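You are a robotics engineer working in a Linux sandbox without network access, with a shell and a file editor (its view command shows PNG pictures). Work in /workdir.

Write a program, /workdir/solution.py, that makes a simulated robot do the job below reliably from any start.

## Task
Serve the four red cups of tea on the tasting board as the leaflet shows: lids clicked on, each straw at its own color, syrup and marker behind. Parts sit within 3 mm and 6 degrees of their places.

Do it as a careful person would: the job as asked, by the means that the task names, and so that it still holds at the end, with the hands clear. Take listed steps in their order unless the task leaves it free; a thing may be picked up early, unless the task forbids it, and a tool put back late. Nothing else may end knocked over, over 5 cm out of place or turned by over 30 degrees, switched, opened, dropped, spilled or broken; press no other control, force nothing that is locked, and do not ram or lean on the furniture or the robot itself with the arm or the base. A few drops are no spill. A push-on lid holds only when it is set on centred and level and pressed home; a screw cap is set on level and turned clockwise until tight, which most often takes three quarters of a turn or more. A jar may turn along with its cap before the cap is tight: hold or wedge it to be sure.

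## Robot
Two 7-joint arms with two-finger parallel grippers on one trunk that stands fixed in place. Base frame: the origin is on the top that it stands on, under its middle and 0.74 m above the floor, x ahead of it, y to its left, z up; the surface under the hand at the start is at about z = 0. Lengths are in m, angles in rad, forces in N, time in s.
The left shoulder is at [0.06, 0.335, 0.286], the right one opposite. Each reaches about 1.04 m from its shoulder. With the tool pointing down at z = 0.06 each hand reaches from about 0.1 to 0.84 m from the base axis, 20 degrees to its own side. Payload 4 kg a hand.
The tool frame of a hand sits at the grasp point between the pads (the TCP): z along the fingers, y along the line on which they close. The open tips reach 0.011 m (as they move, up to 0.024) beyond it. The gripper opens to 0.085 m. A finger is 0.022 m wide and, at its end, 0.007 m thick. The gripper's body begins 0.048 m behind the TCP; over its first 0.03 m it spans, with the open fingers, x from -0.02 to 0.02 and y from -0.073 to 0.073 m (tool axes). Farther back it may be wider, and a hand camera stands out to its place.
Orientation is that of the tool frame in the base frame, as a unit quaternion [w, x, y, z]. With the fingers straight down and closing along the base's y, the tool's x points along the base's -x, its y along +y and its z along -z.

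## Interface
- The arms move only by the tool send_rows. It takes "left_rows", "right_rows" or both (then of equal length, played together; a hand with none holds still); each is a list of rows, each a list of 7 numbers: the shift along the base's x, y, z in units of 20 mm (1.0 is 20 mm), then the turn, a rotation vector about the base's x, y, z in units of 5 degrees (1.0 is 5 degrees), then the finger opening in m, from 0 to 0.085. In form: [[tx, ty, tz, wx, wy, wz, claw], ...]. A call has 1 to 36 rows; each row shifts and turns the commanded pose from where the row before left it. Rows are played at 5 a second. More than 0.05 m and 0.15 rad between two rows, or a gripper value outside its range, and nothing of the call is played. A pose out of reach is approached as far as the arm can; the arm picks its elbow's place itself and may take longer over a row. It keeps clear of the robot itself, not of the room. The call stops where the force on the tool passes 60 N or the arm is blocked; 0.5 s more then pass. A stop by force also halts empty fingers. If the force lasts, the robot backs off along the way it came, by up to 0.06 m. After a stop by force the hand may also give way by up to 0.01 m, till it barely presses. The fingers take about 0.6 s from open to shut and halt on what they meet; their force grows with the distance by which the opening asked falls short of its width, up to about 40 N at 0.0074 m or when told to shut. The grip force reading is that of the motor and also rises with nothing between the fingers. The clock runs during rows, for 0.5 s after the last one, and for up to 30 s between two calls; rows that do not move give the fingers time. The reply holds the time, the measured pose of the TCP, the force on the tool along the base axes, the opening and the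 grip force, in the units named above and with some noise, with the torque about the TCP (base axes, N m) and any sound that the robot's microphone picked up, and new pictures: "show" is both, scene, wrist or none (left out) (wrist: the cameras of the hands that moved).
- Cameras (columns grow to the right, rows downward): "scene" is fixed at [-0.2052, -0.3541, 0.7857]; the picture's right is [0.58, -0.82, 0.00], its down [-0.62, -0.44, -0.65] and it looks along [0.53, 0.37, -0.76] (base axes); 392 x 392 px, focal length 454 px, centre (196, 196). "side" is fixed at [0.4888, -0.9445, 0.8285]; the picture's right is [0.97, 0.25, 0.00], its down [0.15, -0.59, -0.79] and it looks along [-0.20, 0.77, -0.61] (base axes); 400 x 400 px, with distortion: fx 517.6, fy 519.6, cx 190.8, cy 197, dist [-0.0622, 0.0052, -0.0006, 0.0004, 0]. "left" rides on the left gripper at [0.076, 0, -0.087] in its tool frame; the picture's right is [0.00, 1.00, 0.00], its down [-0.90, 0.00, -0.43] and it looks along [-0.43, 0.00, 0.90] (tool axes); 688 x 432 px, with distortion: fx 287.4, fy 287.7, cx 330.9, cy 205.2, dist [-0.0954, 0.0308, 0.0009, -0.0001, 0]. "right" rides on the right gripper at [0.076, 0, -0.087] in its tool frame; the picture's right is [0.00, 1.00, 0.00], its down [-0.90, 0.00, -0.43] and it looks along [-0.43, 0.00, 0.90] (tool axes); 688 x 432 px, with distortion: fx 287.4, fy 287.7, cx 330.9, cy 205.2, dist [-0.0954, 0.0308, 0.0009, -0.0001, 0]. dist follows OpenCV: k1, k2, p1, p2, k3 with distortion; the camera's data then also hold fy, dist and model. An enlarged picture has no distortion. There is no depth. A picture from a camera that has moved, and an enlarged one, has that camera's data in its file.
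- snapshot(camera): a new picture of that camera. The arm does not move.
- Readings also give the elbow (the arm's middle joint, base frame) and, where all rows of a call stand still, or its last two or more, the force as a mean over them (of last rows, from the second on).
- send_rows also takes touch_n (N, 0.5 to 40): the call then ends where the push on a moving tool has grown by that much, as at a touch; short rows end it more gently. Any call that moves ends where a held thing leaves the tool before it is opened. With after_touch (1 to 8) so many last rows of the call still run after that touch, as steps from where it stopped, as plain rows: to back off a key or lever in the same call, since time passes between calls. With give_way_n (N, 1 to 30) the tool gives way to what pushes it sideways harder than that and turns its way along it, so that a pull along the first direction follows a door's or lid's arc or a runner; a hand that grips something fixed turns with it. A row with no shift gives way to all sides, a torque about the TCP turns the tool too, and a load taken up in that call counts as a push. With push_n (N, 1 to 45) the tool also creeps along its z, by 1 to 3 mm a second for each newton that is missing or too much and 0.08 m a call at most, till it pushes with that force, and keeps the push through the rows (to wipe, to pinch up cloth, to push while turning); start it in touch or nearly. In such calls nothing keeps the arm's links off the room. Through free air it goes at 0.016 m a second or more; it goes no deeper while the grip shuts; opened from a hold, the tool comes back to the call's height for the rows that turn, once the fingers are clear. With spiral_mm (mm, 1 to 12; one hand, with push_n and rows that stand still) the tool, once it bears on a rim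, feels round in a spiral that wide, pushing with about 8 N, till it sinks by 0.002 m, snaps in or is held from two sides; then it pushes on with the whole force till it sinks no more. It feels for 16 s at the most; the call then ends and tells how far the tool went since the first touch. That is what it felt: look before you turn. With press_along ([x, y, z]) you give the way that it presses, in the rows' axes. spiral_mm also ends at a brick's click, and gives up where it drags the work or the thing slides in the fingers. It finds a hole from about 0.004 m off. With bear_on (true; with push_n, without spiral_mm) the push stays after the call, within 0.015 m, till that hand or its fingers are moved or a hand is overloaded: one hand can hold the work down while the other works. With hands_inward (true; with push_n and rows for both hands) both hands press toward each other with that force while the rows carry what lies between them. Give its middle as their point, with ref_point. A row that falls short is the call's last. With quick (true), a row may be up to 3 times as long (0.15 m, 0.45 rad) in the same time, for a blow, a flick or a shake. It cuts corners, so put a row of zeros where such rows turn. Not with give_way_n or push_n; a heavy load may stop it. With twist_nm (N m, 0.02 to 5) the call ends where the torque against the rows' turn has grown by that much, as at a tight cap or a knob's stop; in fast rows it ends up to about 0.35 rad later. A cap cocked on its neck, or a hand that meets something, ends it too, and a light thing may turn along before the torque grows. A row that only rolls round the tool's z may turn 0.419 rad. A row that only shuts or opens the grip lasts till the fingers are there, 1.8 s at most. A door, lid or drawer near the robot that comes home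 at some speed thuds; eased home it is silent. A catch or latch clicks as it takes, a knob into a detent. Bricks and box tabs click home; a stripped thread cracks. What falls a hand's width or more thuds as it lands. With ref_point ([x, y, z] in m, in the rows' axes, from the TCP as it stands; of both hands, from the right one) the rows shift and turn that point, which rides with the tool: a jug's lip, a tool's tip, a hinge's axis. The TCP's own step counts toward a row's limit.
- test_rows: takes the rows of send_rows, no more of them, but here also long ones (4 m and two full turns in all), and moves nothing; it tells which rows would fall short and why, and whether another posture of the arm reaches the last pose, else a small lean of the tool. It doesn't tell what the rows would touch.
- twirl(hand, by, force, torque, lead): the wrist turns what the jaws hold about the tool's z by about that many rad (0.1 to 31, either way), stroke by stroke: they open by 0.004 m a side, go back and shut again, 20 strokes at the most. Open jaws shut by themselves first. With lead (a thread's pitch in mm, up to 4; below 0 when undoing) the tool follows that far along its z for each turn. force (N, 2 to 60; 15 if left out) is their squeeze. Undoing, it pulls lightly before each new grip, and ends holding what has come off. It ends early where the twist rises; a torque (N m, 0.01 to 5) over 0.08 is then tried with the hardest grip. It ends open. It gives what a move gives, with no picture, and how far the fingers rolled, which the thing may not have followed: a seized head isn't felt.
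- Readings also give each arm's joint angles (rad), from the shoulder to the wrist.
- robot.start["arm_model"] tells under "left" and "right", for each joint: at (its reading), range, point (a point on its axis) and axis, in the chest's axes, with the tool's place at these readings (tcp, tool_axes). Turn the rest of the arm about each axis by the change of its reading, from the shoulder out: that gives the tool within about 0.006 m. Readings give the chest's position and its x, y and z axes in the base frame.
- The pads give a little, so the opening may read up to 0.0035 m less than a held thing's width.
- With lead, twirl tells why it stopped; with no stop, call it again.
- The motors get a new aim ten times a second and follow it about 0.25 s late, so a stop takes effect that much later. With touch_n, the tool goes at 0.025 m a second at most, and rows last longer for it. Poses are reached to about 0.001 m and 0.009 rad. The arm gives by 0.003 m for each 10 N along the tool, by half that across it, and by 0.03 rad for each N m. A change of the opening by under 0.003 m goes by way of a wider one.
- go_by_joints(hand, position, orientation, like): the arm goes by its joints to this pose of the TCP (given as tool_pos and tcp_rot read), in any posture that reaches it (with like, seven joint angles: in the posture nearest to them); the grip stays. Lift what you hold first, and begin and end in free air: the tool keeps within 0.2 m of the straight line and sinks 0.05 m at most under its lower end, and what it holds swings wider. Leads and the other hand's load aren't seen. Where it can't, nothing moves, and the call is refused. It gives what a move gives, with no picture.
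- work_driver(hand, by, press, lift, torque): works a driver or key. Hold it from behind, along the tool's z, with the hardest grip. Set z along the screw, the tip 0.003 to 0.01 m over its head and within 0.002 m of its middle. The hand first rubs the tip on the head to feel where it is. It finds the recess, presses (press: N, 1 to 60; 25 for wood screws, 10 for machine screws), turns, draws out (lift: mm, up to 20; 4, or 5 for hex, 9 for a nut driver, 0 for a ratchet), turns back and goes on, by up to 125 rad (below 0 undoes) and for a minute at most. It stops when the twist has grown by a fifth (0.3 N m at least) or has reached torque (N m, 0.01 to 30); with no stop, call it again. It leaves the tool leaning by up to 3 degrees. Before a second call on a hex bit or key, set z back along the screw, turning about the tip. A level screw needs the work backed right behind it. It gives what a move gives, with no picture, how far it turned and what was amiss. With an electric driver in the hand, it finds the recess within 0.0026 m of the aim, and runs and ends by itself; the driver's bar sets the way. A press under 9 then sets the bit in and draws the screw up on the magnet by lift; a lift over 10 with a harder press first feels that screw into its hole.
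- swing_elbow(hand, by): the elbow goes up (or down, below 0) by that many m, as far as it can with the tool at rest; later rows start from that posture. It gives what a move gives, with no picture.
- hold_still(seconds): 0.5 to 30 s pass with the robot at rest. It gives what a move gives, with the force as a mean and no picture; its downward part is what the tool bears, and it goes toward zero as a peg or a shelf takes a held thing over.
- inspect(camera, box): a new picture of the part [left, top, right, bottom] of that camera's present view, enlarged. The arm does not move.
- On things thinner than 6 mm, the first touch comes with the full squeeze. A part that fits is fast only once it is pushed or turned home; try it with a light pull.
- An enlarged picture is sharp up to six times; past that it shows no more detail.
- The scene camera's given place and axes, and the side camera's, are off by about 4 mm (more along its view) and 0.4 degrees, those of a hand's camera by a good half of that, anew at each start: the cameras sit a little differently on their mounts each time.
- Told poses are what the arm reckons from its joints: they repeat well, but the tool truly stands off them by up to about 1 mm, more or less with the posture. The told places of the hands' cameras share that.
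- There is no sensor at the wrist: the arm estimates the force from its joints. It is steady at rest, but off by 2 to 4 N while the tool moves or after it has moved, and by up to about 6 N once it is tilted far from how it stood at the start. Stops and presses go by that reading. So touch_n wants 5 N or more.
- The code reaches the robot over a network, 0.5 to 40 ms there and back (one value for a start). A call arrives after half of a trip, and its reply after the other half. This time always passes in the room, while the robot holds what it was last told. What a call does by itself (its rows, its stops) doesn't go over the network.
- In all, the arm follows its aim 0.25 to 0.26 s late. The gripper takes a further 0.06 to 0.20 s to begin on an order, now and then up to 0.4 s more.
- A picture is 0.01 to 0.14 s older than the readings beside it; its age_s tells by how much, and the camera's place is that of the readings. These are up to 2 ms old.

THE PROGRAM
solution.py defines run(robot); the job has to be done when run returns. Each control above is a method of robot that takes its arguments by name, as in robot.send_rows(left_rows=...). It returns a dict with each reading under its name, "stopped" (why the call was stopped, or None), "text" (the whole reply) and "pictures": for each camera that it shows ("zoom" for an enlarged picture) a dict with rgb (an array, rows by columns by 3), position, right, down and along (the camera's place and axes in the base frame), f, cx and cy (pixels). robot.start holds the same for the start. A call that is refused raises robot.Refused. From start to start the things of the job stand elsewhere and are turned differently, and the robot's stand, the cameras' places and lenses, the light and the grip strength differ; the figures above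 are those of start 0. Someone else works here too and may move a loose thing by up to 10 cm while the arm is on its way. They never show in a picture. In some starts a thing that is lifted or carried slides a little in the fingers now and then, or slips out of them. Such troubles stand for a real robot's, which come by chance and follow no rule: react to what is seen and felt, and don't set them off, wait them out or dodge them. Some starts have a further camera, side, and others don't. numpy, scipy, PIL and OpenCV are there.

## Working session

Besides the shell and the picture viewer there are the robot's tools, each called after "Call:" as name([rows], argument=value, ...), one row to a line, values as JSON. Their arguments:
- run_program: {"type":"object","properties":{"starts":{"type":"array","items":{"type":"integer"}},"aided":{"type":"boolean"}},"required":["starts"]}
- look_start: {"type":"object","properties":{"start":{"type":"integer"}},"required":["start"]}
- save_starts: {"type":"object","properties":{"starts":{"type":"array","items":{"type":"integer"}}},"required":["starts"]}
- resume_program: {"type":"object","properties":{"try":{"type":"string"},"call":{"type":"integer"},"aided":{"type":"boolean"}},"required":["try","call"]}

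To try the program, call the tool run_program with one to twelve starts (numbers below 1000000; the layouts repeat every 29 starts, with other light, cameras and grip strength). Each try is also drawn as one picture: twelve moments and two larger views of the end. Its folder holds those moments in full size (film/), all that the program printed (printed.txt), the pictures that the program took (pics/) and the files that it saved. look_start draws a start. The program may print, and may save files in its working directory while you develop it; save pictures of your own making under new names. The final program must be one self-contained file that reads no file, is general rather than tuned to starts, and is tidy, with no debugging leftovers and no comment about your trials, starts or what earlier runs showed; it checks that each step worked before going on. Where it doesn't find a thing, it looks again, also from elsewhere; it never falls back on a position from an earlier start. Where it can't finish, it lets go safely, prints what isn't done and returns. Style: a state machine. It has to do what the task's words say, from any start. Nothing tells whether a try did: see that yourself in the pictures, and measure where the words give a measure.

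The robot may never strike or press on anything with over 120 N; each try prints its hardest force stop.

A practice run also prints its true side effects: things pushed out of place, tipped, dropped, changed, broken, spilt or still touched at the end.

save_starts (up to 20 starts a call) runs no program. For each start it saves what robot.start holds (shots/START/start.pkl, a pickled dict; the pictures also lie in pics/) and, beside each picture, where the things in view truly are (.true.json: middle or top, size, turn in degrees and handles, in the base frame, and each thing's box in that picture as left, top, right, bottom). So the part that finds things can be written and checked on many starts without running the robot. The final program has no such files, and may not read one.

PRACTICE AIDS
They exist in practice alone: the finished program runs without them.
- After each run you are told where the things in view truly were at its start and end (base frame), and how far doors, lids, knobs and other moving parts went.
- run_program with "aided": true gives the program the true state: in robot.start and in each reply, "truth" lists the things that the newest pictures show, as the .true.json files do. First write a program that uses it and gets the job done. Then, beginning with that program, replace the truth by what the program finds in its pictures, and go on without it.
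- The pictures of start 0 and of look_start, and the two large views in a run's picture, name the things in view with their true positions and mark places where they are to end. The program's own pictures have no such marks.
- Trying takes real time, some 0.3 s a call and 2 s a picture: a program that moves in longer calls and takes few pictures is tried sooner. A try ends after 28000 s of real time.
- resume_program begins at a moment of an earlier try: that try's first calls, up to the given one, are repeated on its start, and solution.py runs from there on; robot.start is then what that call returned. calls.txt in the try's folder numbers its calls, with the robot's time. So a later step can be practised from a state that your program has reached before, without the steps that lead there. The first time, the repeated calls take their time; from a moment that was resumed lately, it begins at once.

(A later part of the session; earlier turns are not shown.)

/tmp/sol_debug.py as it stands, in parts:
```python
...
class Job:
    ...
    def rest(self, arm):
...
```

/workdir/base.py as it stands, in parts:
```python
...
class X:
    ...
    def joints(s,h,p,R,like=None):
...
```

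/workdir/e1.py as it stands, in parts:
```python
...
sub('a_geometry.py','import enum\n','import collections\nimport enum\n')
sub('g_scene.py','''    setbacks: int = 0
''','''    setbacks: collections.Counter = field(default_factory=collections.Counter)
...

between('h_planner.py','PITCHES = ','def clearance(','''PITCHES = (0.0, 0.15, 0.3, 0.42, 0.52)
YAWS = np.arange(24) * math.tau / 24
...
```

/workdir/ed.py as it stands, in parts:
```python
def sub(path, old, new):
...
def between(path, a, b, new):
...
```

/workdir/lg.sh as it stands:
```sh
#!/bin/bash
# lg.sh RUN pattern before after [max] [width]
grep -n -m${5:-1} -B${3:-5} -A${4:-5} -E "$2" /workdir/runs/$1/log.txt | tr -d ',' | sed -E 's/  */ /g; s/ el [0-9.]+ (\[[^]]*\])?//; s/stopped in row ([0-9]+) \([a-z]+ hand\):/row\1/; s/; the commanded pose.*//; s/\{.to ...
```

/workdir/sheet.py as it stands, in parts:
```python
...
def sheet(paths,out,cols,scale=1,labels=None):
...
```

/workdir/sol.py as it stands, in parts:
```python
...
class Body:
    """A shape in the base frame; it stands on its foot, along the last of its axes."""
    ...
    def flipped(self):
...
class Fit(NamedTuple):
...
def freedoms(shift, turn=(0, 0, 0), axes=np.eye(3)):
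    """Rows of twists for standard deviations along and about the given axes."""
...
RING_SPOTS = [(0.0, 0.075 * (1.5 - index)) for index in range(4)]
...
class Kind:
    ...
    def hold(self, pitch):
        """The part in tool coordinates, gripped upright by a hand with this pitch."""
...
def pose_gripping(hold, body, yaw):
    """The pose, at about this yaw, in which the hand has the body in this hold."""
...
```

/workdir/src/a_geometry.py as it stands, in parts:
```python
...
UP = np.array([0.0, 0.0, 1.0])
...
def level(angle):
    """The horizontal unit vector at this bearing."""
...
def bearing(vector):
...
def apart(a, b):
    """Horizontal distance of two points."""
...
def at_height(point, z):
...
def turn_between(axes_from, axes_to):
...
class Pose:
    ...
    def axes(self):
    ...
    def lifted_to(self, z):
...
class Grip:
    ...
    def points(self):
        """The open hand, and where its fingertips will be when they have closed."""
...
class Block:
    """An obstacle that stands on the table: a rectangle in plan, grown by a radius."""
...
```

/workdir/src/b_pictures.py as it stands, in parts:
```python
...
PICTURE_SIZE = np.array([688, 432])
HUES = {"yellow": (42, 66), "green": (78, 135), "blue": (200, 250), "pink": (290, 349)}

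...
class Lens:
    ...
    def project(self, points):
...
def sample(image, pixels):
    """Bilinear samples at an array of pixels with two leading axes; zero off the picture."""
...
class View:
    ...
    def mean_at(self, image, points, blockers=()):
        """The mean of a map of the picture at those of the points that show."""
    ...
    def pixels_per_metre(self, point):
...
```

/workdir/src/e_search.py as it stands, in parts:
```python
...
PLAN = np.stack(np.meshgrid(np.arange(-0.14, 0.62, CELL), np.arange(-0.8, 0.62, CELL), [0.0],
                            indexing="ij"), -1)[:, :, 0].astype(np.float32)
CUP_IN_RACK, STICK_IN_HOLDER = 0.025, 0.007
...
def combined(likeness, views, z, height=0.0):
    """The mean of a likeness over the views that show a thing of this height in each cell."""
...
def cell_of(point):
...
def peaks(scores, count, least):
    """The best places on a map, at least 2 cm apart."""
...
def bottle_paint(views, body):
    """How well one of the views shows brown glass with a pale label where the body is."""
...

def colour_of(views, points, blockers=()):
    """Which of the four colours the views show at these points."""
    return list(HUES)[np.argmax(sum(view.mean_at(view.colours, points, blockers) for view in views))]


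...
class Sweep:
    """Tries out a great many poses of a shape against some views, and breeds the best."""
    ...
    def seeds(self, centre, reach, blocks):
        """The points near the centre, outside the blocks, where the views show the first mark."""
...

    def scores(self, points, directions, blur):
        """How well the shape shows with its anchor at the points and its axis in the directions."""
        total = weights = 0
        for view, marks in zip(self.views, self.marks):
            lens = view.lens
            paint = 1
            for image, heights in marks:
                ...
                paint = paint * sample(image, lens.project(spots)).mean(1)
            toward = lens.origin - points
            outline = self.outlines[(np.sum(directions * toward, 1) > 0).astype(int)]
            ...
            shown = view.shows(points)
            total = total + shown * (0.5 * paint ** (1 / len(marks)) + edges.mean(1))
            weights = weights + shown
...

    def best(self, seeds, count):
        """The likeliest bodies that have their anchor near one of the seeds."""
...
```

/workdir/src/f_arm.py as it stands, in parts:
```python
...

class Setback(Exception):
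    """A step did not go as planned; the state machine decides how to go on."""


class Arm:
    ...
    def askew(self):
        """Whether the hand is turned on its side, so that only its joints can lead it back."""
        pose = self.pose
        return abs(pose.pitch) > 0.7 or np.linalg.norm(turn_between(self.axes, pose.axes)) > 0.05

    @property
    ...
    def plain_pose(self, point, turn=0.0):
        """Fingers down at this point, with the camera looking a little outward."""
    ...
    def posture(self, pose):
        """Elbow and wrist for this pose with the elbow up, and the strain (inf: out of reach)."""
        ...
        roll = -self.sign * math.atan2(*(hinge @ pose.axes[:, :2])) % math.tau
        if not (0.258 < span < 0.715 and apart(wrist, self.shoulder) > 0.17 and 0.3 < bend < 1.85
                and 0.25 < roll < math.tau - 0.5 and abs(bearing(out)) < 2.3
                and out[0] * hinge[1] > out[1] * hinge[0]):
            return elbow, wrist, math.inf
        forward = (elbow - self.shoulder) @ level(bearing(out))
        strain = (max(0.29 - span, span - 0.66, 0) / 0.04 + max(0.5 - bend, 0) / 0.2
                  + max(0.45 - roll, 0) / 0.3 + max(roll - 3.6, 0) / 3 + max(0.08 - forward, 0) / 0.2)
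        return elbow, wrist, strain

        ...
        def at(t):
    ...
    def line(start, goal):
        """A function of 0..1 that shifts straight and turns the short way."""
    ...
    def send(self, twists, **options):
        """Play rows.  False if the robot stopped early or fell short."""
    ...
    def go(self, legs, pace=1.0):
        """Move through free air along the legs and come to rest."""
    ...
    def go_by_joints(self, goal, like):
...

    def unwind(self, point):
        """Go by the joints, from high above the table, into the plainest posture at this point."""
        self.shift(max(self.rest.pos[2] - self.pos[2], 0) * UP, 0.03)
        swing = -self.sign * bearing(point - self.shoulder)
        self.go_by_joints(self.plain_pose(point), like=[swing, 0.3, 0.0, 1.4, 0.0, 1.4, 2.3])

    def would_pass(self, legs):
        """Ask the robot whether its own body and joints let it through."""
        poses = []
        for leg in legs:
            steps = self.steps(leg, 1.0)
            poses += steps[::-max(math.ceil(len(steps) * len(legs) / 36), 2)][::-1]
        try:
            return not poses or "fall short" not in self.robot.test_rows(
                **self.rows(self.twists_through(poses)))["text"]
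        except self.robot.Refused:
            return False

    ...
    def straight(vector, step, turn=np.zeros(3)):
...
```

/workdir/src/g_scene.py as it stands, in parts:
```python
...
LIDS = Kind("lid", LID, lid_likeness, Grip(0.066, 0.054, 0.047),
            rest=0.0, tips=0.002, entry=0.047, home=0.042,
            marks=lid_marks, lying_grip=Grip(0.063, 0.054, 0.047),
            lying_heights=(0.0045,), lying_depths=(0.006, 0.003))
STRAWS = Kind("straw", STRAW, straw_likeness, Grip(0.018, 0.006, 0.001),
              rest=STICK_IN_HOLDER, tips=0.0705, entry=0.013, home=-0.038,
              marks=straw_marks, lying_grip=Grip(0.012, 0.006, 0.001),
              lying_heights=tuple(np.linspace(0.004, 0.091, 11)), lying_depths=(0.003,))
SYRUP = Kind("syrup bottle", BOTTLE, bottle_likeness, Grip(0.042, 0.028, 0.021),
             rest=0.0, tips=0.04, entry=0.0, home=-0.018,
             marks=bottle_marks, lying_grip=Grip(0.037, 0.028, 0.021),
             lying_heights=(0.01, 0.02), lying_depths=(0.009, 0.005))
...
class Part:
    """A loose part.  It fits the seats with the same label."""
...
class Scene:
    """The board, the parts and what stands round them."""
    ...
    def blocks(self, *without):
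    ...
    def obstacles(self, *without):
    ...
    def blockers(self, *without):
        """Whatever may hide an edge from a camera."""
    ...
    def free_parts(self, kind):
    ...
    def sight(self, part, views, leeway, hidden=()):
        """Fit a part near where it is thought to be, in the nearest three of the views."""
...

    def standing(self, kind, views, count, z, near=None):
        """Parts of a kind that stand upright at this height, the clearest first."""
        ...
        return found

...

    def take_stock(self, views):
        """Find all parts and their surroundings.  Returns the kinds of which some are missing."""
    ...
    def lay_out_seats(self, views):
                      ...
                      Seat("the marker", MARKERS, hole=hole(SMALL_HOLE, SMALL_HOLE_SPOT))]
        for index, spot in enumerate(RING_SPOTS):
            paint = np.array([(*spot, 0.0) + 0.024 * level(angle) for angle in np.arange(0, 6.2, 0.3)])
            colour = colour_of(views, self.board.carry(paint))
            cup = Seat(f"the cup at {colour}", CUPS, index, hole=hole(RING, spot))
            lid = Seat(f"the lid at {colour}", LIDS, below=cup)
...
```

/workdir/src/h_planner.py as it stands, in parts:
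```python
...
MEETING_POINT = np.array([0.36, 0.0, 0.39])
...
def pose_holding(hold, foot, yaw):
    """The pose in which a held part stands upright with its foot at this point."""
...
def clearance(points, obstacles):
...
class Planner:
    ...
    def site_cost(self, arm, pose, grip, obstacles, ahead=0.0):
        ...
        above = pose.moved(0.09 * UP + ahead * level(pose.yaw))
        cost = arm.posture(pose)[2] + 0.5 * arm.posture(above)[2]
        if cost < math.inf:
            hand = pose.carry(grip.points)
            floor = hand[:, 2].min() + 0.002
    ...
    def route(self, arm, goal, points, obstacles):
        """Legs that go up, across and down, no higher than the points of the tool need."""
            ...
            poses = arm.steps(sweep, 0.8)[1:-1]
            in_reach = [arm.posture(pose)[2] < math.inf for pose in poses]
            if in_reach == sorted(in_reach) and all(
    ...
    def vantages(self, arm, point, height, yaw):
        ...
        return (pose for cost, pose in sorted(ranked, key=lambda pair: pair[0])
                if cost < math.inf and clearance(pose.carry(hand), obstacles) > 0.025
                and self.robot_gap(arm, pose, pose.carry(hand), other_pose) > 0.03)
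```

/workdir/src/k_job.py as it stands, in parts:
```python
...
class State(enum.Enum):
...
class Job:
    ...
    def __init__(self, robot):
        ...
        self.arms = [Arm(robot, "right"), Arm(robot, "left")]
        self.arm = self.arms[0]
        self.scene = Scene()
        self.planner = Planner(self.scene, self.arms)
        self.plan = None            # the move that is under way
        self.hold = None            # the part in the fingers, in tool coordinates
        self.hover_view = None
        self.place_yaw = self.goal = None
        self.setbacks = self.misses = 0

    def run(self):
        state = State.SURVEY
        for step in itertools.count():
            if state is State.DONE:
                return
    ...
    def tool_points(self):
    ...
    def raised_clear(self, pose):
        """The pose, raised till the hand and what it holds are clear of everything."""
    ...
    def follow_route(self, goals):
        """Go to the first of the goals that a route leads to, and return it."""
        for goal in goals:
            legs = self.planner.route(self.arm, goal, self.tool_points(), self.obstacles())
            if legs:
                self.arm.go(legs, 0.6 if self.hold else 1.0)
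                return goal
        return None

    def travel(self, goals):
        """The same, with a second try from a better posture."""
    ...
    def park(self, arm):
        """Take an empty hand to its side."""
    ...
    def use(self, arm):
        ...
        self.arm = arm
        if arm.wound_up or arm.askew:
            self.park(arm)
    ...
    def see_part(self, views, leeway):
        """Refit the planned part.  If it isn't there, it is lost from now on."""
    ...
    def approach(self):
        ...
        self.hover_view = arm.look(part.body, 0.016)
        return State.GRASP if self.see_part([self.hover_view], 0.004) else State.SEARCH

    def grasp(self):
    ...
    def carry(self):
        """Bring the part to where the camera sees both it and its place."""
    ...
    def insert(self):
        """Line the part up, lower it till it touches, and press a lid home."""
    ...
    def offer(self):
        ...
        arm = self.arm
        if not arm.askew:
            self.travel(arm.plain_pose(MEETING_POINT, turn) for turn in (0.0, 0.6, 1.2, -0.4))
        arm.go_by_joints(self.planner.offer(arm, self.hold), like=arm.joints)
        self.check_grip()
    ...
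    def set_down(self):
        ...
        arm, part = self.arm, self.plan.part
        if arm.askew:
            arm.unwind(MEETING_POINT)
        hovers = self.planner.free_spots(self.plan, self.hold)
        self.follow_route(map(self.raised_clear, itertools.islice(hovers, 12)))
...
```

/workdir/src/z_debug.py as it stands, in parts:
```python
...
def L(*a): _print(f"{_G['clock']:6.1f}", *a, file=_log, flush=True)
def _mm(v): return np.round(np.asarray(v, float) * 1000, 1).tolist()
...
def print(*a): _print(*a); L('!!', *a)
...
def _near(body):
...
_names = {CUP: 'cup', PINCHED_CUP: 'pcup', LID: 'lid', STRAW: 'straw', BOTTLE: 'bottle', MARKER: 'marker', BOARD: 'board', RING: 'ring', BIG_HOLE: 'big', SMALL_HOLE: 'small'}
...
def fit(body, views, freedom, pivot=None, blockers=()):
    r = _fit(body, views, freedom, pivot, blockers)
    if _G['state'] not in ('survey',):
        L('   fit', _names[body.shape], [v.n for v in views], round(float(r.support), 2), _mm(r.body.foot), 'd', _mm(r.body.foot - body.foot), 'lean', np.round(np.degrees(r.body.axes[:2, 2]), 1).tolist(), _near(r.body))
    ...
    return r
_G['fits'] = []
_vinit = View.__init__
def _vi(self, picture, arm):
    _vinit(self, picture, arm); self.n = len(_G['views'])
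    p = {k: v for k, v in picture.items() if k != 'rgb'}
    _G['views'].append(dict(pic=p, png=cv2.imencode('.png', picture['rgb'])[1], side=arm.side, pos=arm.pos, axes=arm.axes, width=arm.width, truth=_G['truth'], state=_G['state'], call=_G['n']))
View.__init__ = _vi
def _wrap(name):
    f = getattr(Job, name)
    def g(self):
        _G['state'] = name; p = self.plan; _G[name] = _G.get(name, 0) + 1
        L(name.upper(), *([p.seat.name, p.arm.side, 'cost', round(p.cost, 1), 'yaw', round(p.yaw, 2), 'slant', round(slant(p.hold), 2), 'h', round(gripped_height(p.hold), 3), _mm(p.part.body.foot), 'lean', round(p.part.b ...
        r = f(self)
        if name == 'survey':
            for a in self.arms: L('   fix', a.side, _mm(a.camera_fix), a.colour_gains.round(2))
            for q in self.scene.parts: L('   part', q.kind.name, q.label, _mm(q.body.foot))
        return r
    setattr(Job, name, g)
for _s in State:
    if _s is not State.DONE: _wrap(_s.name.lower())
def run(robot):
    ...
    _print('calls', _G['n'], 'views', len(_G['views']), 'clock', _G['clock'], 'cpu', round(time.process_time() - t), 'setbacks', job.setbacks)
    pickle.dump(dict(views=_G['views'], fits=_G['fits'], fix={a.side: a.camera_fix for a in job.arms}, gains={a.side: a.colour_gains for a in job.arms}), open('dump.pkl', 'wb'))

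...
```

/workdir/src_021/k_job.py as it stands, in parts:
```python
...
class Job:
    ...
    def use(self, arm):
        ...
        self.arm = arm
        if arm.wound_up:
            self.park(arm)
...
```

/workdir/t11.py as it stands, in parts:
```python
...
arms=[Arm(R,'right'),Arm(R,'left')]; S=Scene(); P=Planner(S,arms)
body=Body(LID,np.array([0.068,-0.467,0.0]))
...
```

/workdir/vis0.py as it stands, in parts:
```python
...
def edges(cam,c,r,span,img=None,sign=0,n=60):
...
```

View /workdir/runs/024_start5/film.png

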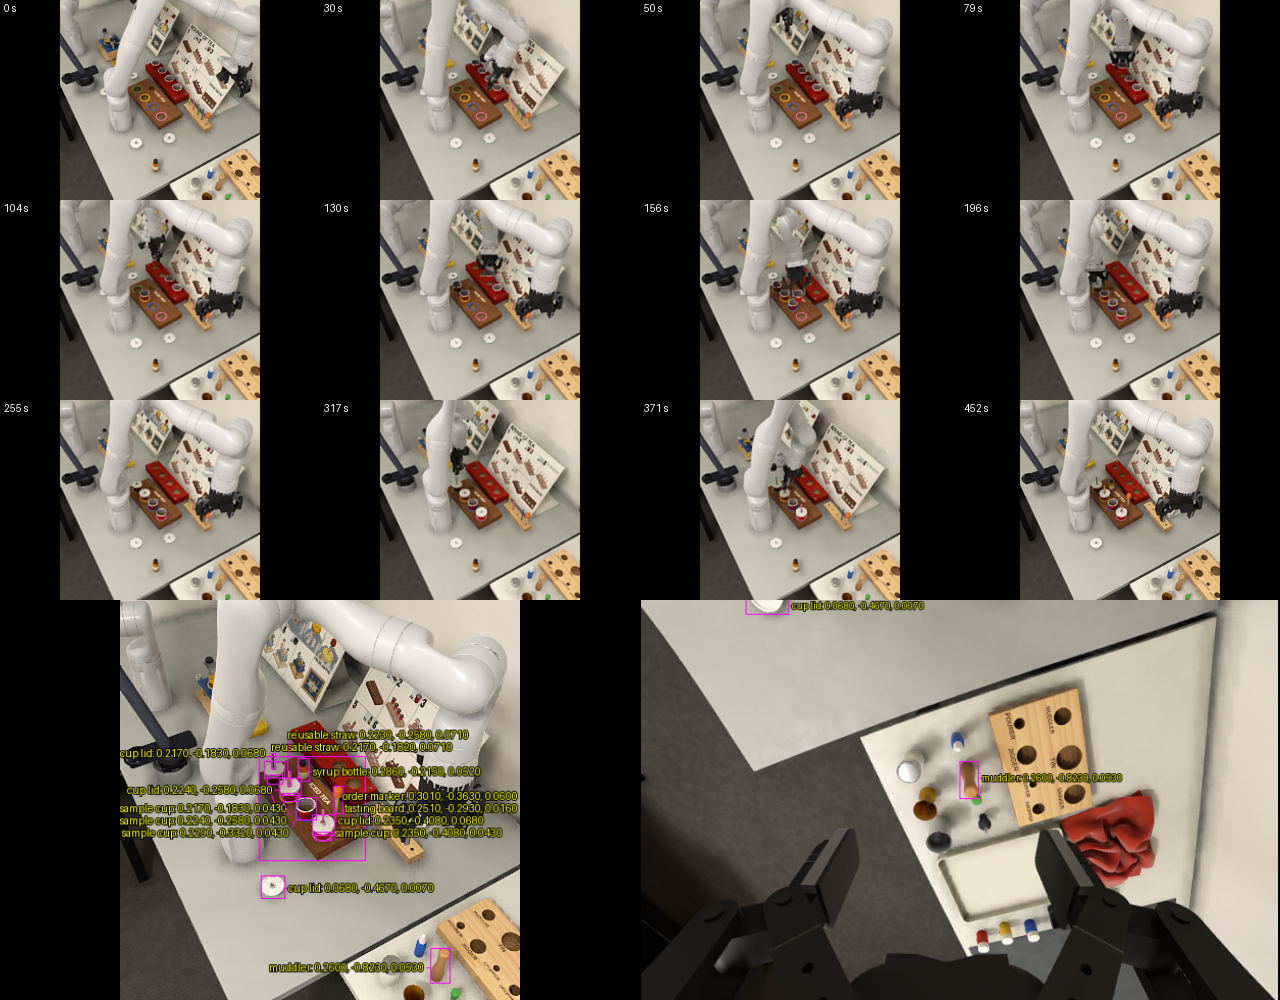

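```bash
cd /workdir && python3 - <<'EOF'
import sys; sys.path.insert(0,'/workdir')
from ed import *
# --- bent-back posture
sub('f_arm.py','''class Setback(Exception):''','''BENT_BACK = 50.0    # the strain of a pose so near the arm's stand that the wrist must bend backward


class Setback(Exception):''')
sub('f_arm.py','''        if not (0.258 < span < 0.715 and apart(wrist, self.shoulder) > 0.17 and 0.3 < bend < 1.85
                and 0.25 < roll < math.tau - 0.5 and abs(bearing(out)) < 2.3
                and out[0] * hinge[1] > out[1] * hinge[0]):
            return elbow, wrist, math.inf
''','''        if not (0.258 < span < 0.715 and apart(wrist, self.shoulder) > 0.17 and 0.3 < bend < 1.85
                and abs(bearing(out)) < 2.3):
            return elbow, wrist, math.inf
        if out[0] * hinge[1] < out[1] * hinge[0]:
            return elbow, wrist, BENT_BACK + max(0.28 - span, 0) / 0.01
        if not 0.25 < roll < math.tau - 0.5:
            return elbow, wrist, math.inf
''')
sub('f_arm.py','''        """Whether the hand is turned on its side, so that only its joints can lead it back."""
        pose = self.pose
        return abs(pose.pitch) > 0.7 or np.linalg.norm(turn_between(self.axes, pose.axes)) > 0.05
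''','''        """Whether the hand is on its side or bent back, so that only the joints can lead it home."""
        return (self.axes[2, 2] > -0.65 or abs(self.axes[2, 1]) > 0.05
                or self.joints[5] < 0 or abs(self.joints[4]) > 2.0)
''')
between('f_arm.py','    def unwind(self, point):','    def would_pass','''    def unwind(self, point):
        """Go by the joints, from high above the table, into the plainest posture at this point."""
        self.send(self.straight(max(self.rest.pos[2] - self.pos[2], 0) * UP, 0.03))
        swing = -self.sign * bearing(point - self.shoulder)
        self.go_by_joints(self.plain_pose(point), like=[swing, 0.3, 0.0, 1.4, 0.0, 1.4, 2.3])

    def bend_back(self, goal):
        """Go by the joints from rest to above a goal near the stand, then down.  False if refused."""
        swing = -self.sign * bearing(goal.pos - self.shoulder)
        try:
            self.go_by_joints(goal.lifted_to(0.26), like=[swing, 0.0, 0.0, 2.0, 0.0, -1.2, 0.0])
        except self.robot.Refused:
            return False
        self.go([self.line(self.pose, goal)])
        return True

''')
sub('h_planner.py','''        cost = arm.posture(pose)[2] + 0.5 * arm.posture(above)[2]
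        if cost < math.inf:''','''        strains = arm.posture(pose)[2], arm.posture(above)[2]
        cost = math.inf if min(strains) < BENT_BACK <= max(strains) else strains[0] + 0.5 * strains[1]
        if cost < math.inf:''')
sub('h_planner.py','in_reach = [arm.posture(pose)[2] < math.inf for pose in poses]','in_reach = [arm.posture(pose)[2] < BENT_BACK for pose in poses]')
sub('h_planner.py','''                if cost < math.inf and clearance(pose.carry(hand), obstacles) > 0.025''','''                if cost < BENT_BACK and clearance(pose.carry(hand), obstacles) > 0.025''')
sub('k_job.py','''        for goal in goals:
            legs = self.planner.route(self.arm, goal, self.tool_points(), self.obstacles())
            if legs:
                self.arm.go(legs, 0.6 if self.hold else 1.0)
                return goal
        return None
''','''        arm = self.arm
        if arm.askew:
            arm.unwind(MEETING_POINT)
        for goal in goals:
            if BENT_BACK <= arm.posture(goal)[2] < math.inf and not self.hold:
                self.park(arm)
                if arm.bend_back(goal):
                    return goal
            elif legs := self.planner.route(arm, goal, self.tool_points(), self.obstacles()):
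                arm.go(legs, 0.6 if self.hold else 1.0)
                return goal
        return None
''')
sub('k_job.py','if arm.wound_up or arm.askew:','if arm.wound_up:')
sub('k_job.py','''            if cost < math.inf:
                pose = self.raised_clear(pose_holding(self.hold, foot, yaw))''','''            if cost < BENT_BACK:
                pose = self.raised_clear(pose_holding(self.hold, foot, yaw))''')
sub('k_job.py','''        if not arm.askew:
            self.travel(arm.plain_pose(MEETING_POINT, turn) for turn in (0.0, 0.6, 1.2, -0.4))
''','''        self.travel(arm.plain_pose(MEETING_POINT, turn) for turn in (0.0, 0.6, 1.2, -0.4))
''')
sub('k_job.py','''        if arm.askew:
            arm.unwind(MEETING_POINT)
        hovers = self''','''        hovers = self''')
# --- colours
sub('b_pictures.py','HUES = {"yellow": (42, 66), "green": (78, 135), "blue": (200, 250), "pink": (290, 349)}',
 'HUES = {"blue": (200, 250), "pink": (290, 349), "green": (78, 135), "yellow": (42, 66)}')
sub('e_search.py','''def colour_of(views, points, blockers=()):
    """Which of the four colours the views show at these points."""
    return list(HUES)[np.argmax(sum(view.mean_at(view.colours, points, blockers) for view in views))]
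''','''def colours_at(views, points):
    """How much of each of the four colours the views show at these points."""
    return dict(zip(HUES, sum(view.mean_at(view.colours, points) for view in views)))
''')
between('g_scene.py','        for index, spot in enumerate(RING_SPOTS):','            cup = Seat','''        paint = np.array([0.024 * level(angle) for angle in np.arange(0, math.tau, 0.3)])
        rings = [colours_at(views, self.board.carry(paint + (*spot, 0.0))) for spot in RING_SPOTS]
        colours = max(itertools.permutations(HUES),
                      key=lambda order: sum(ring[colour] for ring, colour in zip(rings, order)))
        for index, (spot, colour) in enumerate(zip(RING_SPOTS, colours)):
''')
between('g_scene.py','    def standing(self, kind','    def take_stock','''    def check_colour(self, straw, view):
        """Whether a close view bears out a straw's label; if not, two straws swap labels."""
        colours = colours_at([view], np.linspace(straw.body.at(0.03), straw.body.at(0.09), 12))
        label, seen = straw.label, max(colours, key=colours.get)
        if colours[seen] < colours[label] + 0.2:
            return True
        for other in self.free_parts(STRAWS):
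            if other.label == seen:
                other.label = label
        straw.label = seen
        return False

    def standing(self, kind, views, count, z, near=None):
        """Parts of a kind that stand upright at this height, the clearest first.

        Yellow straws come last, since a green one blurs with the wood into yellow.
        """
        scores = combined(kind.likeness, views, z, kind.shape.height)
        if near is not None:
            scores[np.linalg.norm(PLAN - at_height(near, 0.0), axis=2) > 0.26] = 0
        found = []
        for channel, label in enumerate(HUES if kind is STRAWS else [None]):
            layer, fits = scores[..., channel], []
            known = [part.body.foot for part in self.parts + found if part.kind is kind]
            spots = [spot for spot in peaks(layer, count + 8, 0.1)
                     if all(apart(spot, foot) > 0.02 for foot in known)]
            for spot in spots[:count + 3]:
                part = Part(kind, Body(kind.shape, at_height(spot, z)), label)
                holder = [Block(spot, z + 0.021, 0.02)] if z == STICK_IN_HOLDER else []
                part.body, support = self.sight(part, views, 0.004, holder)
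                if (support > 0.33 and layer[cell_of(spot)] > 0.4 * layer.max()
                        and (kind is not SYRUP or bottle_paint(views, part.body) > 0.3)):
                    fits.append((support + layer[cell_of(spot)], part))
            found += [part for _, part in sorted(fits, key=lambda pair: -pair[0])[:count]]
        return found

    def sightings(self, part, views, centre, reach, hints):
        """Fits for a lost part near the centre, the clearest first and one for each place.

        They start from the hints and, if the part can fall over, from a sweep of all attitudes.
        """
        kind, bodies = part.kind, list(hints)
        sweep = kind.marks and Sweep(kind.shape, views, [
            kind.marks(view, view.pixels_per_metre(centre) / 1000, part.label) for view in views])
        if sweep:
            bodies += sweep.best(sweep.seeds(centre, reach, self.blocks()), 6)
        if kind is LIDS:
            bodies += [body.flipped() for body in bodies]
        fits = [fit(body, views, freedoms((0.001, 0.001, 0.002), (0.03, 0.03, 0), body.axes),
                    body.middle, self.blockers()) for body in bodies]
        if sweep:
            fits = [Fit(body, support * min(sweep.paint_on(body) / 0.4, 1)) for body, support in fits]
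        places = [other.body.middle for other in self.parts if other.kind is kind]
        for seen in sorted(fits, key=lambda seen: -seen.support):
            if all(np.linalg.norm(seen.body.middle - place) > 0.015 for place in places):
                places.append(seen.body.middle)
                yield seen

    def guesses(self, part, views, centre):
        """Where a lost part seems to stand or lie."""
        heights = () if part.kind is STRAWS else {part.kind.rest, 0.0, 0.035}
        hints = [new.body for z in heights for new in self.standing(part.kind, views, 2, z, centre)]
        fits = list(self.sightings(part, views, centre, 0.2, hints)) if views else []
        return [seen.body for seen in fits[:3] if seen.support > 0.25]

    def confirm(self, part, guess, views):
        """Take a lost part back into stock if close views show it near the guess."""
        seen = len(views) > 1 and next(self.sightings(part, views, guess.middle, 0.05, [guess]), None)
        if not seen or seen.support < 0.45:
            return False
        part.body = seen.body
        if part.kind is STRAWS and part.body.lean > math.pi / 2:
            part.body = part.body.flipped()
        if not part.fallen:
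            part.body = Body(part.kind.shape, part.body.middle - part.kind.shape.height / 2 * UP)
        self.parts.append(part)
        return True

''')
between('e_search.py','    def scores(self, points','            toward = lens.origin - points','''    def paint(self, points, directions):
        """For each view, how well the marks show along an axis with its anchor at the points."""
        def mark(view, image, heights):
            spots = points[:, None] + np.subtract(heights, self.anchor)[:, None] * directions[:, None]
            return sample(image, view.lens.project(spots)).mean(1)

        return [np.prod([mark(view, *pair) for pair in marks], 0) ** (1 / len(marks))
                for view, marks in zip(self.views, self.marks)]

    def paint_on(self, body):
        return np.max(self.paint(body.at(self.anchor)[None], body.axes[None, :, 2]))

    def scores(self, points, directions, blur):
        """How well the shape shows with its anchor at the points and its axis in the directions."""
        total = weights = 0
        for view, paint in zip(self.views, self.paint(points, directions)):
            lens = view.lens
''')
sub('e_search.py','0.5 * paint ** (1 / len(marks)) + edges.mean(1)','0.5 * paint + edges.mean(1)')
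sub('k_job.py','''        return State.GRASP if self.see_part([self.hover_view], 0.004) else State.SEARCH
''','''        if not self.see_part([self.hover_view], 0.004):
            return State.SEARCH
        if part.kind is STRAWS and not self.scene.check_colour(part, self.hover_view):
            return State.CHOOSE
        return State.GRASP
''')
# debug: quieter search logs
sub('z_debug.py',"    if _G['state'] not in ('survey',):","    if _G['state'] not in ('survey',) and not _G.get('quiet'):")
sub('z_debug.py',"_G['fits'] = []\n","""_G['fits'] = []
_sightings, _standing = Scene.sightings, Scene.standing
def _st(self, *a):
    _G['quiet'] = True; r = _standing(self, *a); _G['quiet'] = False
    return r
def _si(self, part, views, centre, reach, hints):
    _G['quiet'] = True; r = list(_sightings(self, part, views, centre, reach, hints)); _G['quiet'] = False
    _G.setdefault('finds', []).append(dict(kind=part.kind.name, label=part.label, views=[v.n for v in views], centre=centre, reach=reach, hints=[(h.foot, h.axes) for h in hints], truth=_G['truth'],
        board=(self.board.foot, self.board.axes), stands=[vars(b) for b in self.stands], parts=[(p.kind.name, p.label, p.body.foot, p.body.axes) for p in self.parts]))
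    for s in r[:3 if reach > 0.1 else 1]:
        L('   sight', reach, part.kind.name, [v.n for v in views], round(float(s.support), 2), _mm(s.body.middle), 'lean', round(math.degrees(s.body.lean)), _near(s.body))
    if r: _G['fits'].append((_G['state'], _names[r[0].body.shape], [v.n for v in views], r[0].body.foot, r[0].body.axes, r[0].support, 0, 0))
    return iter(r)
Scene.sightings, Scene.standing = _si, _st
_cc = Scene.check_colour
def _cl(self, straw, view):
    L('   colour', straw.label, {k: round(float(v), 2) for k, v in colours_at([view], np.linspace(straw.body.at(0.03), straw.body.at(0.09), 12)).items()})
    return _cc(self, straw, view)
Scene.check_colour = _cl
""")
sub('z_debug.py',"fits=_G['fits'],","fits=_G['fits'], finds=_G.get('finds', []),")
EOF
./build.sh src/z_debug.py && python3 -c "import sol" && python3 t11.py | grep right
cat > src/w_lids.py <<'EOF'
_G['want'] = lambda job: job.plan.part.kind is LIDS and _G.get('dropped', []).count(job.plan.part) < 1
EOF
```

```text
right -0.3 [(1.6, inf, 0.8, 59.0)]
right -0.15 []
right 0 []
right 0.15 []
right 0.3 []
right 0.42 []
right 0.52 []
```

Call:
run_program(starts=[5,22], aided=true)

```text
start 5: the program ran to its end; ended at 444 s after 325 calls; force stops 0; side effects: none; picture: runs/025_start5/film.png
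truly, at the start (base frame, m): tasting board middle [0.251, -0.293, 0.016], turned -85.0 degrees; sample cup middle [0.385, -0.082, 0.049], turned -90.0 degrees; reusable straw middle [0.395, -0.48, 0.055], turned -90.0 degrees; sample cup middle [0.385, -0.157, 0.049], turned -90.0 degrees; reusable straw middle [0.395, -0.408, 0.055], turned -90.0 degrees; sample cup middle [0.384, -0.231, 0.049], turned -94.0 degrees; reusable straw middle [0.395, -0.516, 0.055], turned -90.0 degrees; sample cup middle [0.385, -0.307, 0.049], turned -90.0 degrees; reusable straw middle [0.395, -0.444, 0.055], turned -90.0 degrees; syrup bottle middle [0.082, -0.625, 0.038], turned 169.0 degrees; order marker middle [0.395, -0.552, 0.057], turned -90.0 degrees; cup lid middle [0.068, -0.467, 0.007], turned -104.0 degrees; cup lid middle [0.067, -0.09, 0.007], turned -63.0 degrees; cup lid middle [0.213, -0.519, 0.007], turned -69.0 degrees; cup lid middle [0.254, -0.051, 0.007], turned -81.0 degrees; thumb knob middle [0.235, 0.169, 0.123], turned -90.0 degrees
truly, at the end (base frame, m): tasting board middle [0.251, -0.293, 0.016], turned -85.0 degrees; sample cup middle [0.216, -0.184, 0.043], turned -30.0 degrees; reusable straw middle [0.216, -0.184, 0.071], turned 0.0 degrees; sample cup middle [0.223, -0.259, 0.043], turned -153.0 degrees; reusable straw middle [0.222, -0.259, 0.071], turned -14.0 degrees; sample cup middle [0.229, -0.333, 0.043], turned -94.0 degrees; reusable straw middle [0.395, -0.516, 0.055], turned -90.0 degrees; sample cup middle [0.235, -0.407, 0.043], turned -90.0 degrees; reusable straw middle [0.234, -0.407, 0.071], turned -75.0 degrees; syrup bottle middle [0.287, -0.214, 0.052], turned -71.0 degrees; order marker middle [0.299, -0.363, 0.06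], turned -34.0 degrees; cup lid middle [0.068, -0.467, 0.007], turned -104.0 degrees; cup lid middle [0.223, -0.259, 0.068], turned 41.0 degrees; cup lid middle [0.235, -0.407, 0.068], turned -43.0 degrees; cup lid middle [0.216, -0.184, 0.068], turned -81.0 degrees; muddler middle [0.26, -0.823, 0.053], turned -90.0 degrees
not done: the lid at blue
not done: the blue straw
searches 0
calls 325 views 72 clock 443.9 cpu 33 setbacks 0

start 22: the program ran to its end; ended at 346 s after 255 calls; force stops 13, the hardest at 70 N; side effects: none; picture: runs/025_start22/film.png
truly, at the start (base frame, m): tasting board middle [0.24, -0.332, 0.016], turned -85.0 degrees; sample cup middle [0.436, -0.133, 0.049], turned -86.0 degrees; reusable straw middle [0.445, -0.53, 0.055], turned -90.0 degrees; sample cup middle [0.435, -0.207, 0.049], turned -90.0 degrees; reusable straw middle [0.445, -0.458, 0.055], turned -90.0 degrees; sample cup middle [0.435, -0.282, 0.049], turned -90.0 degrees; reusable straw middle [0.445, -0.566, 0.055], turned -90.0 degrees; sample cup middle [0.435, -0.357, 0.049], turned -90.0 degrees; reusable straw middle [0.445, -0.494, 0.055], turned -90.0 degrees; syrup bottle middle [0.076, -0.63, 0.038], turned 72.0 degrees; order marker middle [0.445, -0.602, 0.057], turned -90.0 degrees; cup lid middle [0.194, -0.584, 0.007], turned -19.0 degrees; cup lid middle [0.234, -0.113, 0.007], turned -111.0 degrees; cup lid middle [0.295, -0.61, 0.007], turned -99.0 degrees; cup lid middle [0.35, -0.115, 0.007], turned -107.0 degrees; leaflet middle [0.612, -0.385, 0.133], turned -92.0 degrees
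truly, at the end (base frame, m): tasting board middle [0.24, -0.332, 0.016], turned -85.0 degrees; sample cup middle [0.205, -0.222, 0.043], turned -152.0 degrees; reusable straw middle [0.445, -0.53, 0.055], turned -90.0 degrees; sample cup middle [0.212, -0.298, 0.043], turned -90.0 degrees; reusable straw middle [0.445, -0.458, 0.055], turned -90.0 degrees; sample cup middle [0.217, -0.373, 0.043], turned -119.0 degrees; reusable straw middle [0.445, -0.566, 0.055], turned -90.0 degrees; sample cup middle [0.223, -0.447, 0.043], turned -105.0 degrees; reusable straw middle [0.445, -0.494, 0.055], turned -90.0 degrees; syrup bottle middle [0.076, -0.63, 0.038], turned 72.0 degrees; order marker middle [0.445, -0.602, 0.057], turned -90.0 degrees; cup lid middle [0.2, -0.61, 0.007], turned 100.0 degrees; cup lid middle [0.212, -0.298, 0.068], turned -111.0 degrees; cup lid middle [0.295, -0.61, 0.007], turned -99.0 degrees; cup lid middle [0.217, -0.373, 0.068], turned -31.0 degrees; powder shaker middle [0.225, -0.828, 0.033], turned -90.0 degrees
 the commanded pose is now the measured one
search: the left arm stopped: stopped in row 3 (left hand): the force on the tool passed its limit at 60 N (the readings are from after the stop); the commanded pose is now the measured one
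search: the left arm stopped: stopped in row 4 (left hand): the force on the tool passed its limit at 66 N (the readings are from after the stop); the commanded pose is now the measured one
search: the left arm stopped: stopped (left hand): the force on the tool passed its limit at 61 N (the readings are from after the stop); the commanded pose is now the measured one
search: the left arm stopped: stopped (left hand): the force on the tool passed its limit at 60 N (the readings are from after the stop); the commanded pose is now the measured one
search: the left arm stopped: stopped (left hand): the force on the tool passed its limit at 60 N (the readings are from after the stop); the commanded pose is now the measured one
search: the left arm stopped: stopped (left hand): the force on the tool passed its limit at 63 N (the readings are from after the stop); the commanded pose is now the measured one
search: the left arm stopped: stopped (left hand): the force on the tool passed its limit at 64 N (the readings are from after the stop); the commanded pose is now the measured one
search: the left arm stopped: stopped (left hand): the force on the tool passed its limit at 66 N (the readings are from after the stop); the commanded pose is now the measured one
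search: the left arm stopped: stopped (left hand): the force on the tool passed its limit at 65 N (the readings are from after the stop); the commanded pose is now the measured one
search: the left arm stopped: stopped (left hand): the force on the tool passed its limit at 64 N (the readings are from after the stop); the commanded pose is now the measured one
search: the left arm stopped: stopped (left hand): the force on the tool passed its limit at 60 N (the readings are from after the stop); the commanded pose is now the measured one
not done: the syrup bottle
not done: the marker
not done: the lid at green
not done: the green straw
not done: the yellow straw
not done: the blue straw
not done: the lid at pink
not done: the pink straw
finish: the left arm stopped: stopped (left hand): the force on the tool passed its limit at 66 N (the readings are from after the stop); the commanded pose is now the measured one
searches 12
calls 255 views 44 clock 345.9 cpu 28 setbacks 14
```

```bash
cd /workdir && cat >> t11.py <<'EOF'
arm=arms[0]; pose=pose_gripping(LIDS.hold(0.52),body,-1.57); print(arm.shoulder,pose.pos,pose.pitch,arm.posture(pose))
EOF
python3 t11.py | tail -2; ./lg.sh 025_start22 "passed its limit" 14 10 1 230; grep -m1 -B3 -A3 "passed its limit" runs/025_start22/log.txt | cut -c1-250
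```

```text
left 0.52 [(0.8, 0.9, 1.1, -25.0), (1.0, 0.2, 0.4, -54.0), (1.3, 0.0, 0.0, -84.0), (1.6, 0.2, 0.0, -115.0), (1.8, 0.0, 0.0, -93.0), (2.1, 0.3, 0.5, -62.0), (2.4, 1.2, 1.3, -32.0)]
[ 0.0583 -0.3352  0.2859] [ 0.068      -0.4727287   0.02504945] 0.52 (array([ 0.06733867, -0.60665193,  0.60731063]), array([ 0.068     , -0.6265131 ,  0.29363948]), inf)
243- 273.2 !! carry: the right arm stopped: row5 the held thing left the tool
244- 273.2 RECOVER
245- 274.1 #202 r 1r [191.7 -586.0 108.7] F [-0.1 -1.3 -1.5] w 0.0664 0.1
246- 274.1 SEARCH
247- 275.2 #203 r 3r [192.2 -586.4 128.8] F [0.0 -1.5 -2.1] w 0.0664 0.0
248- 276.7 #205 l 5r [270.9 702.8 358.9] F [4.9 -51.4 -2.4] w 0.0664 0.0
249- 285.1 #207 r 36r [240.5 -584.4 193.4] F [0.3 -1.1 -1.9] w 0.0851 0.1 
250- 290.1 #210 r 21r [238.0 -593.5 202.9] F [-0.5 -0.7 -0.8] w 0.0851 0.1 
251- 294.6 #211 r 20r [233.8 -603.0 203.3] F [1.0 -0.9 -0.9] w 0.0851 0.0 
252- 297.7 #214 r 12r [150.0 -599.3 194.3] F [0.6 -2.8 -0.2] w 0.0851 0.2 
253- 297.7 fit board [41 42 43] 0.68 [213.8 -334.1 31.3] d [-0.8 0.4 -0.7] lean [0.0 0.0] true [240.0 -332.0 16.0] tilt 0 err [-26.2 -2.1 15.4]
254- 297.7 sight 0.2 lid [41 42 43] 0.88 [199.7 -609.3 10.2] lean 173 true [200.0 -610.0 7.0] tilt 0 err [-0.3 0.7 3.2]
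255- 297.7 sight 0.2 lid [41 42 43] 0.61 [200.9 -605.9 29.1] lean 3 true [200.0 -610.0 7.0] tilt 0 err [0.9 4.1 22.1]
256- 297.7 sight 0.2 lid [41 42 43] 0.0 [225.1 -436.2 41.5] lean 0 true [217.0 -373.0 68.0] tilt 0 err [8.1 -63.2 -26.5]
257: 306.1 #217 l 5r [269.0 695.0 365.7] F [-2.3 -1.7 0.7] w 0.0664 0.0the left forearm leant on something up to 22 N | stops so far: 1 the hardest at 70 N | row5 the force on the tool passed its limit at 70 N (the readings are fr
258- 306.1 !! search: the left arm stopped: row5 the force on the tool passed its limit at 70 N (the readings are from after the stop)
259- 306.1 RECOVER
260- 306.1 CHOOSE
261- 306.1 SEARCH
262- 307.2 #218 l 3r [268.7 693.8 383.9] F [-1.6 -1.8 1.2] w 0.0664 0.1stops so far: 1 the hardest at 70 N
263- 308.4 #220 l 3r [272.6 705.3 376.8] F [-0.6 -0.4 0.3] w 0.0664 0.1stops so far: 2 the hardest at 70 N | row3 the force on the tool passed its limit at 60 N (the readings are from after the stop)
264- 308.4 !! search: the left arm stopped: row3 the force on the tool passed its limit at 60 N (the readings are from after the stop)
265- 308.4 RECOVER
266- 308.4 CHOOSE
267- 308.4 SEARCH
 297.7    sight 0.2 lid [41, 42, 43] 0.88 [199.7, -609.3, 10.2] lean 173 true [200.0, -610.0, 7.0] tilt 0 err [-0.3, 0.7, 3.2]
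 297.7    sight 0.2 lid [41, 42, 43] 0.61 [200.9, -605.9, 29.1] lean 3 true [200.0, -610.0, 7.0] tilt 0 err [0.9, 4.1, 22.1]
 297.7    sight 0.2 lid [41, 42, 43] 0.0 [225.1, -436.2, 41.5] lean 0 true [217.0, -373.0, 68.0] tilt 0 err [8.1, -63.2, -26.5]
 306.1    #217 l 5r [269.0, 695.0, 365.7] F [-2.3, -1.7, 0.7] w 0.0664 0.0 el 0.69   the left forearm leant on something, up to 22 N | stops so far: 1, the hardest at 70 N | stopped in row 5 (left hand): the force on the tool passed its limit at 70 N
 306.1 !! search: the left arm stopped: stopped in row 5 (left hand): the force on the tool passed its limit at 70 N (the readings are from after the stop); the commanded pose is now the measured one
 306.1 RECOVER
 306.1 CHOOSE
```

View /workdir/runs/025_start22/film.png

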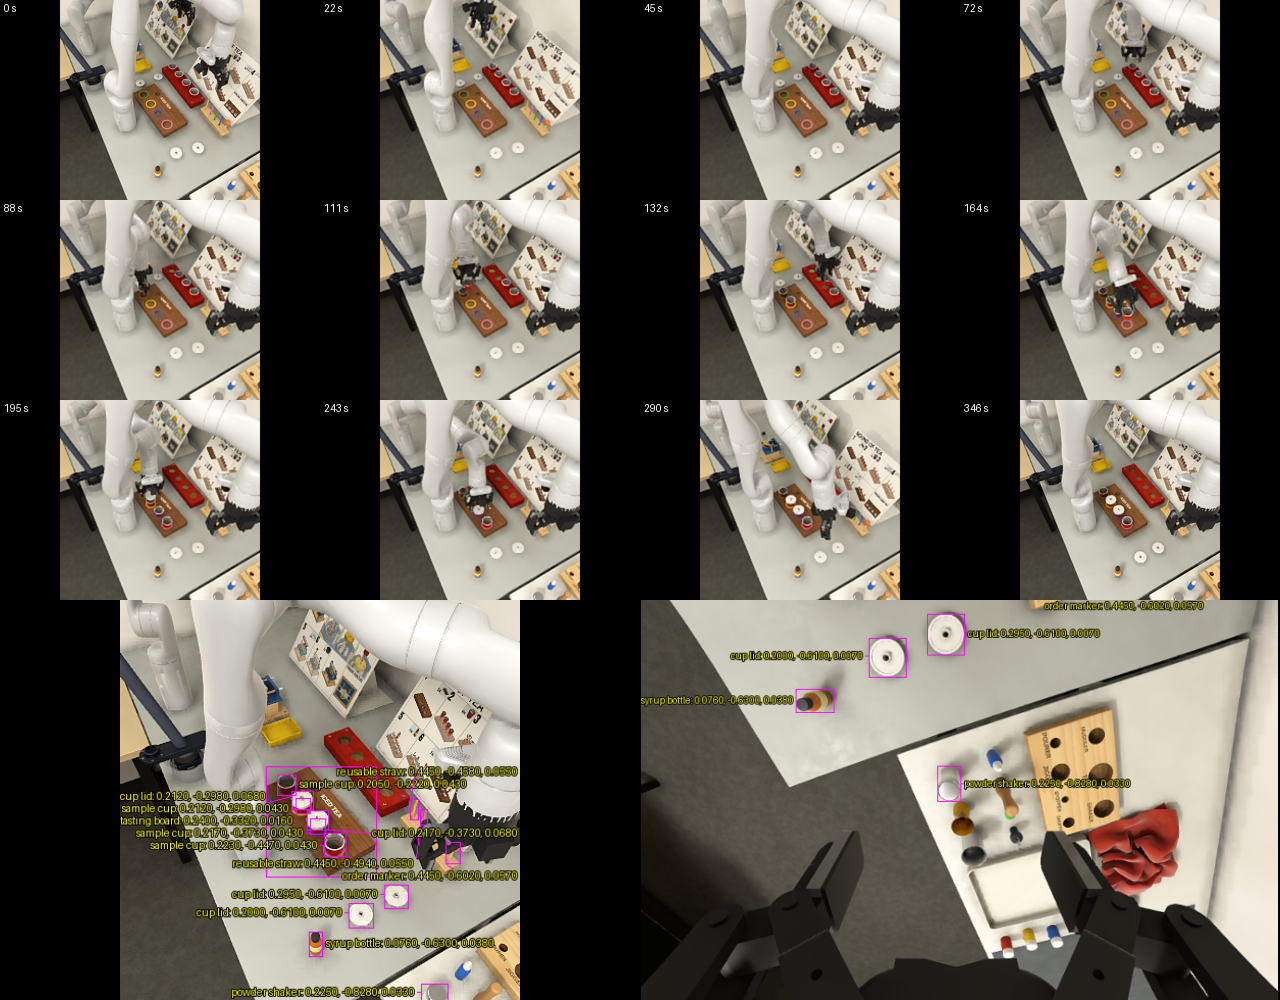

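```bash
cd /workdir && grep -nE "#[0-9]+ l .*\[2[56][0-9.]*, (69|7)" runs/025_start22/log.txt runs/025_start5/log.txt | tr -d ',' | cut -c1-220 | head; grep -l "leant" runs/02[0-5]*/log.txt; python3 - <<'EOF'
from sheet import sheet
import cv2,glob
print(glob.glob('shots/22/*')+glob.glob('shots/22/pics/*'))
ims=[];n=[]
for s in (22,5,4):
  for f in sorted(glob.glob(f'shots/{s}/pics/*.png')):
    if 'left' in f or 'side' in f or 'scene' in f: ims.append(cv2.resize(cv2.imread(f)[...,::-1],(500,400))); n.append(f[6:])
sheet(ims,'a.png',3,0.8,n)
EOF
```

```text
runs/025_start22/log.txt:229: 259.5    #190 l 34r [269.5 698.7 353.8] F [8.9 -47.6 -7.0] w 0.0664 0.2 el 0.69 [-0.56 0.27 0.62 1.44 -0.11 1.46 2.48]  
runs/025_start22/log.txt:230: 260.4    #191 l 2r [268.7 696.3 355.2] F [10.5 -44.6 -16.9] w 0.0664 0.0 el 0.69   
runs/025_start22/log.txt:257: 306.1    #217 l 5r [269.0 695.0 365.7] F [-2.3 -1.7 0.7] w 0.0664 0.0 el 0.69   the left forearm leant on something up to 22 N | stops so far: 1 the hardest at 70 N | stopped in row 5 (left 
runs/025_start22/log.txt:262: 307.2    #218 l 3r [268.7 693.8 383.9] F [-1.6 -1.8 1.2] w 0.0664 0.1 el 0.69   stops so far: 1 the hardest at 70 N
runs/025_start5/log.txt:3:   9.1    #3 l 20r [263.8 725.0 359.1] F [0.3 0.0 -1.6] w 0.0852 0.2 el 0.68 [-0.57 0.37 0.8 1.33 -0.26 1.55 2.59]  
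runs/025_start5/log.txt:4:  10.0    #4 l 2r [263.8 724.9 361.0] F [0.0 0.8 -1.4] w 0.0852 0.1 el 0.68   
runs/025_start5/log.txt:223: 254.5    #184 l 28r [263.9 725.2 358.4] F [-0.7 0.8 -0.7] w 0.0668 0.1 el 0.69 [-1.19 0.32 -0.14 1.31 0.05 1.51 2.3]  
runs/025_start22/log.txt
['shots/22/start.pkl', 'shots/22/pics', 'shots/22/pics/000_scene.png', 'shots/22/pics/000_left.json', 'shots/22/pics/000_left.png', 'shots/22/pics/000_side.true.json', 'shots/22/pics/000_scene.json', 'shots/22/pics/000_scene.true.json', 'shots/22/pics/000_right.true.json', 'shots/22/pics/000_right.png', 'shots/22/pics/000_left.true.json', 'shots/22/pics/000_side.json', 'shots/22/pics/000_right.json', 'shots/22/pics/000_side.png']
```

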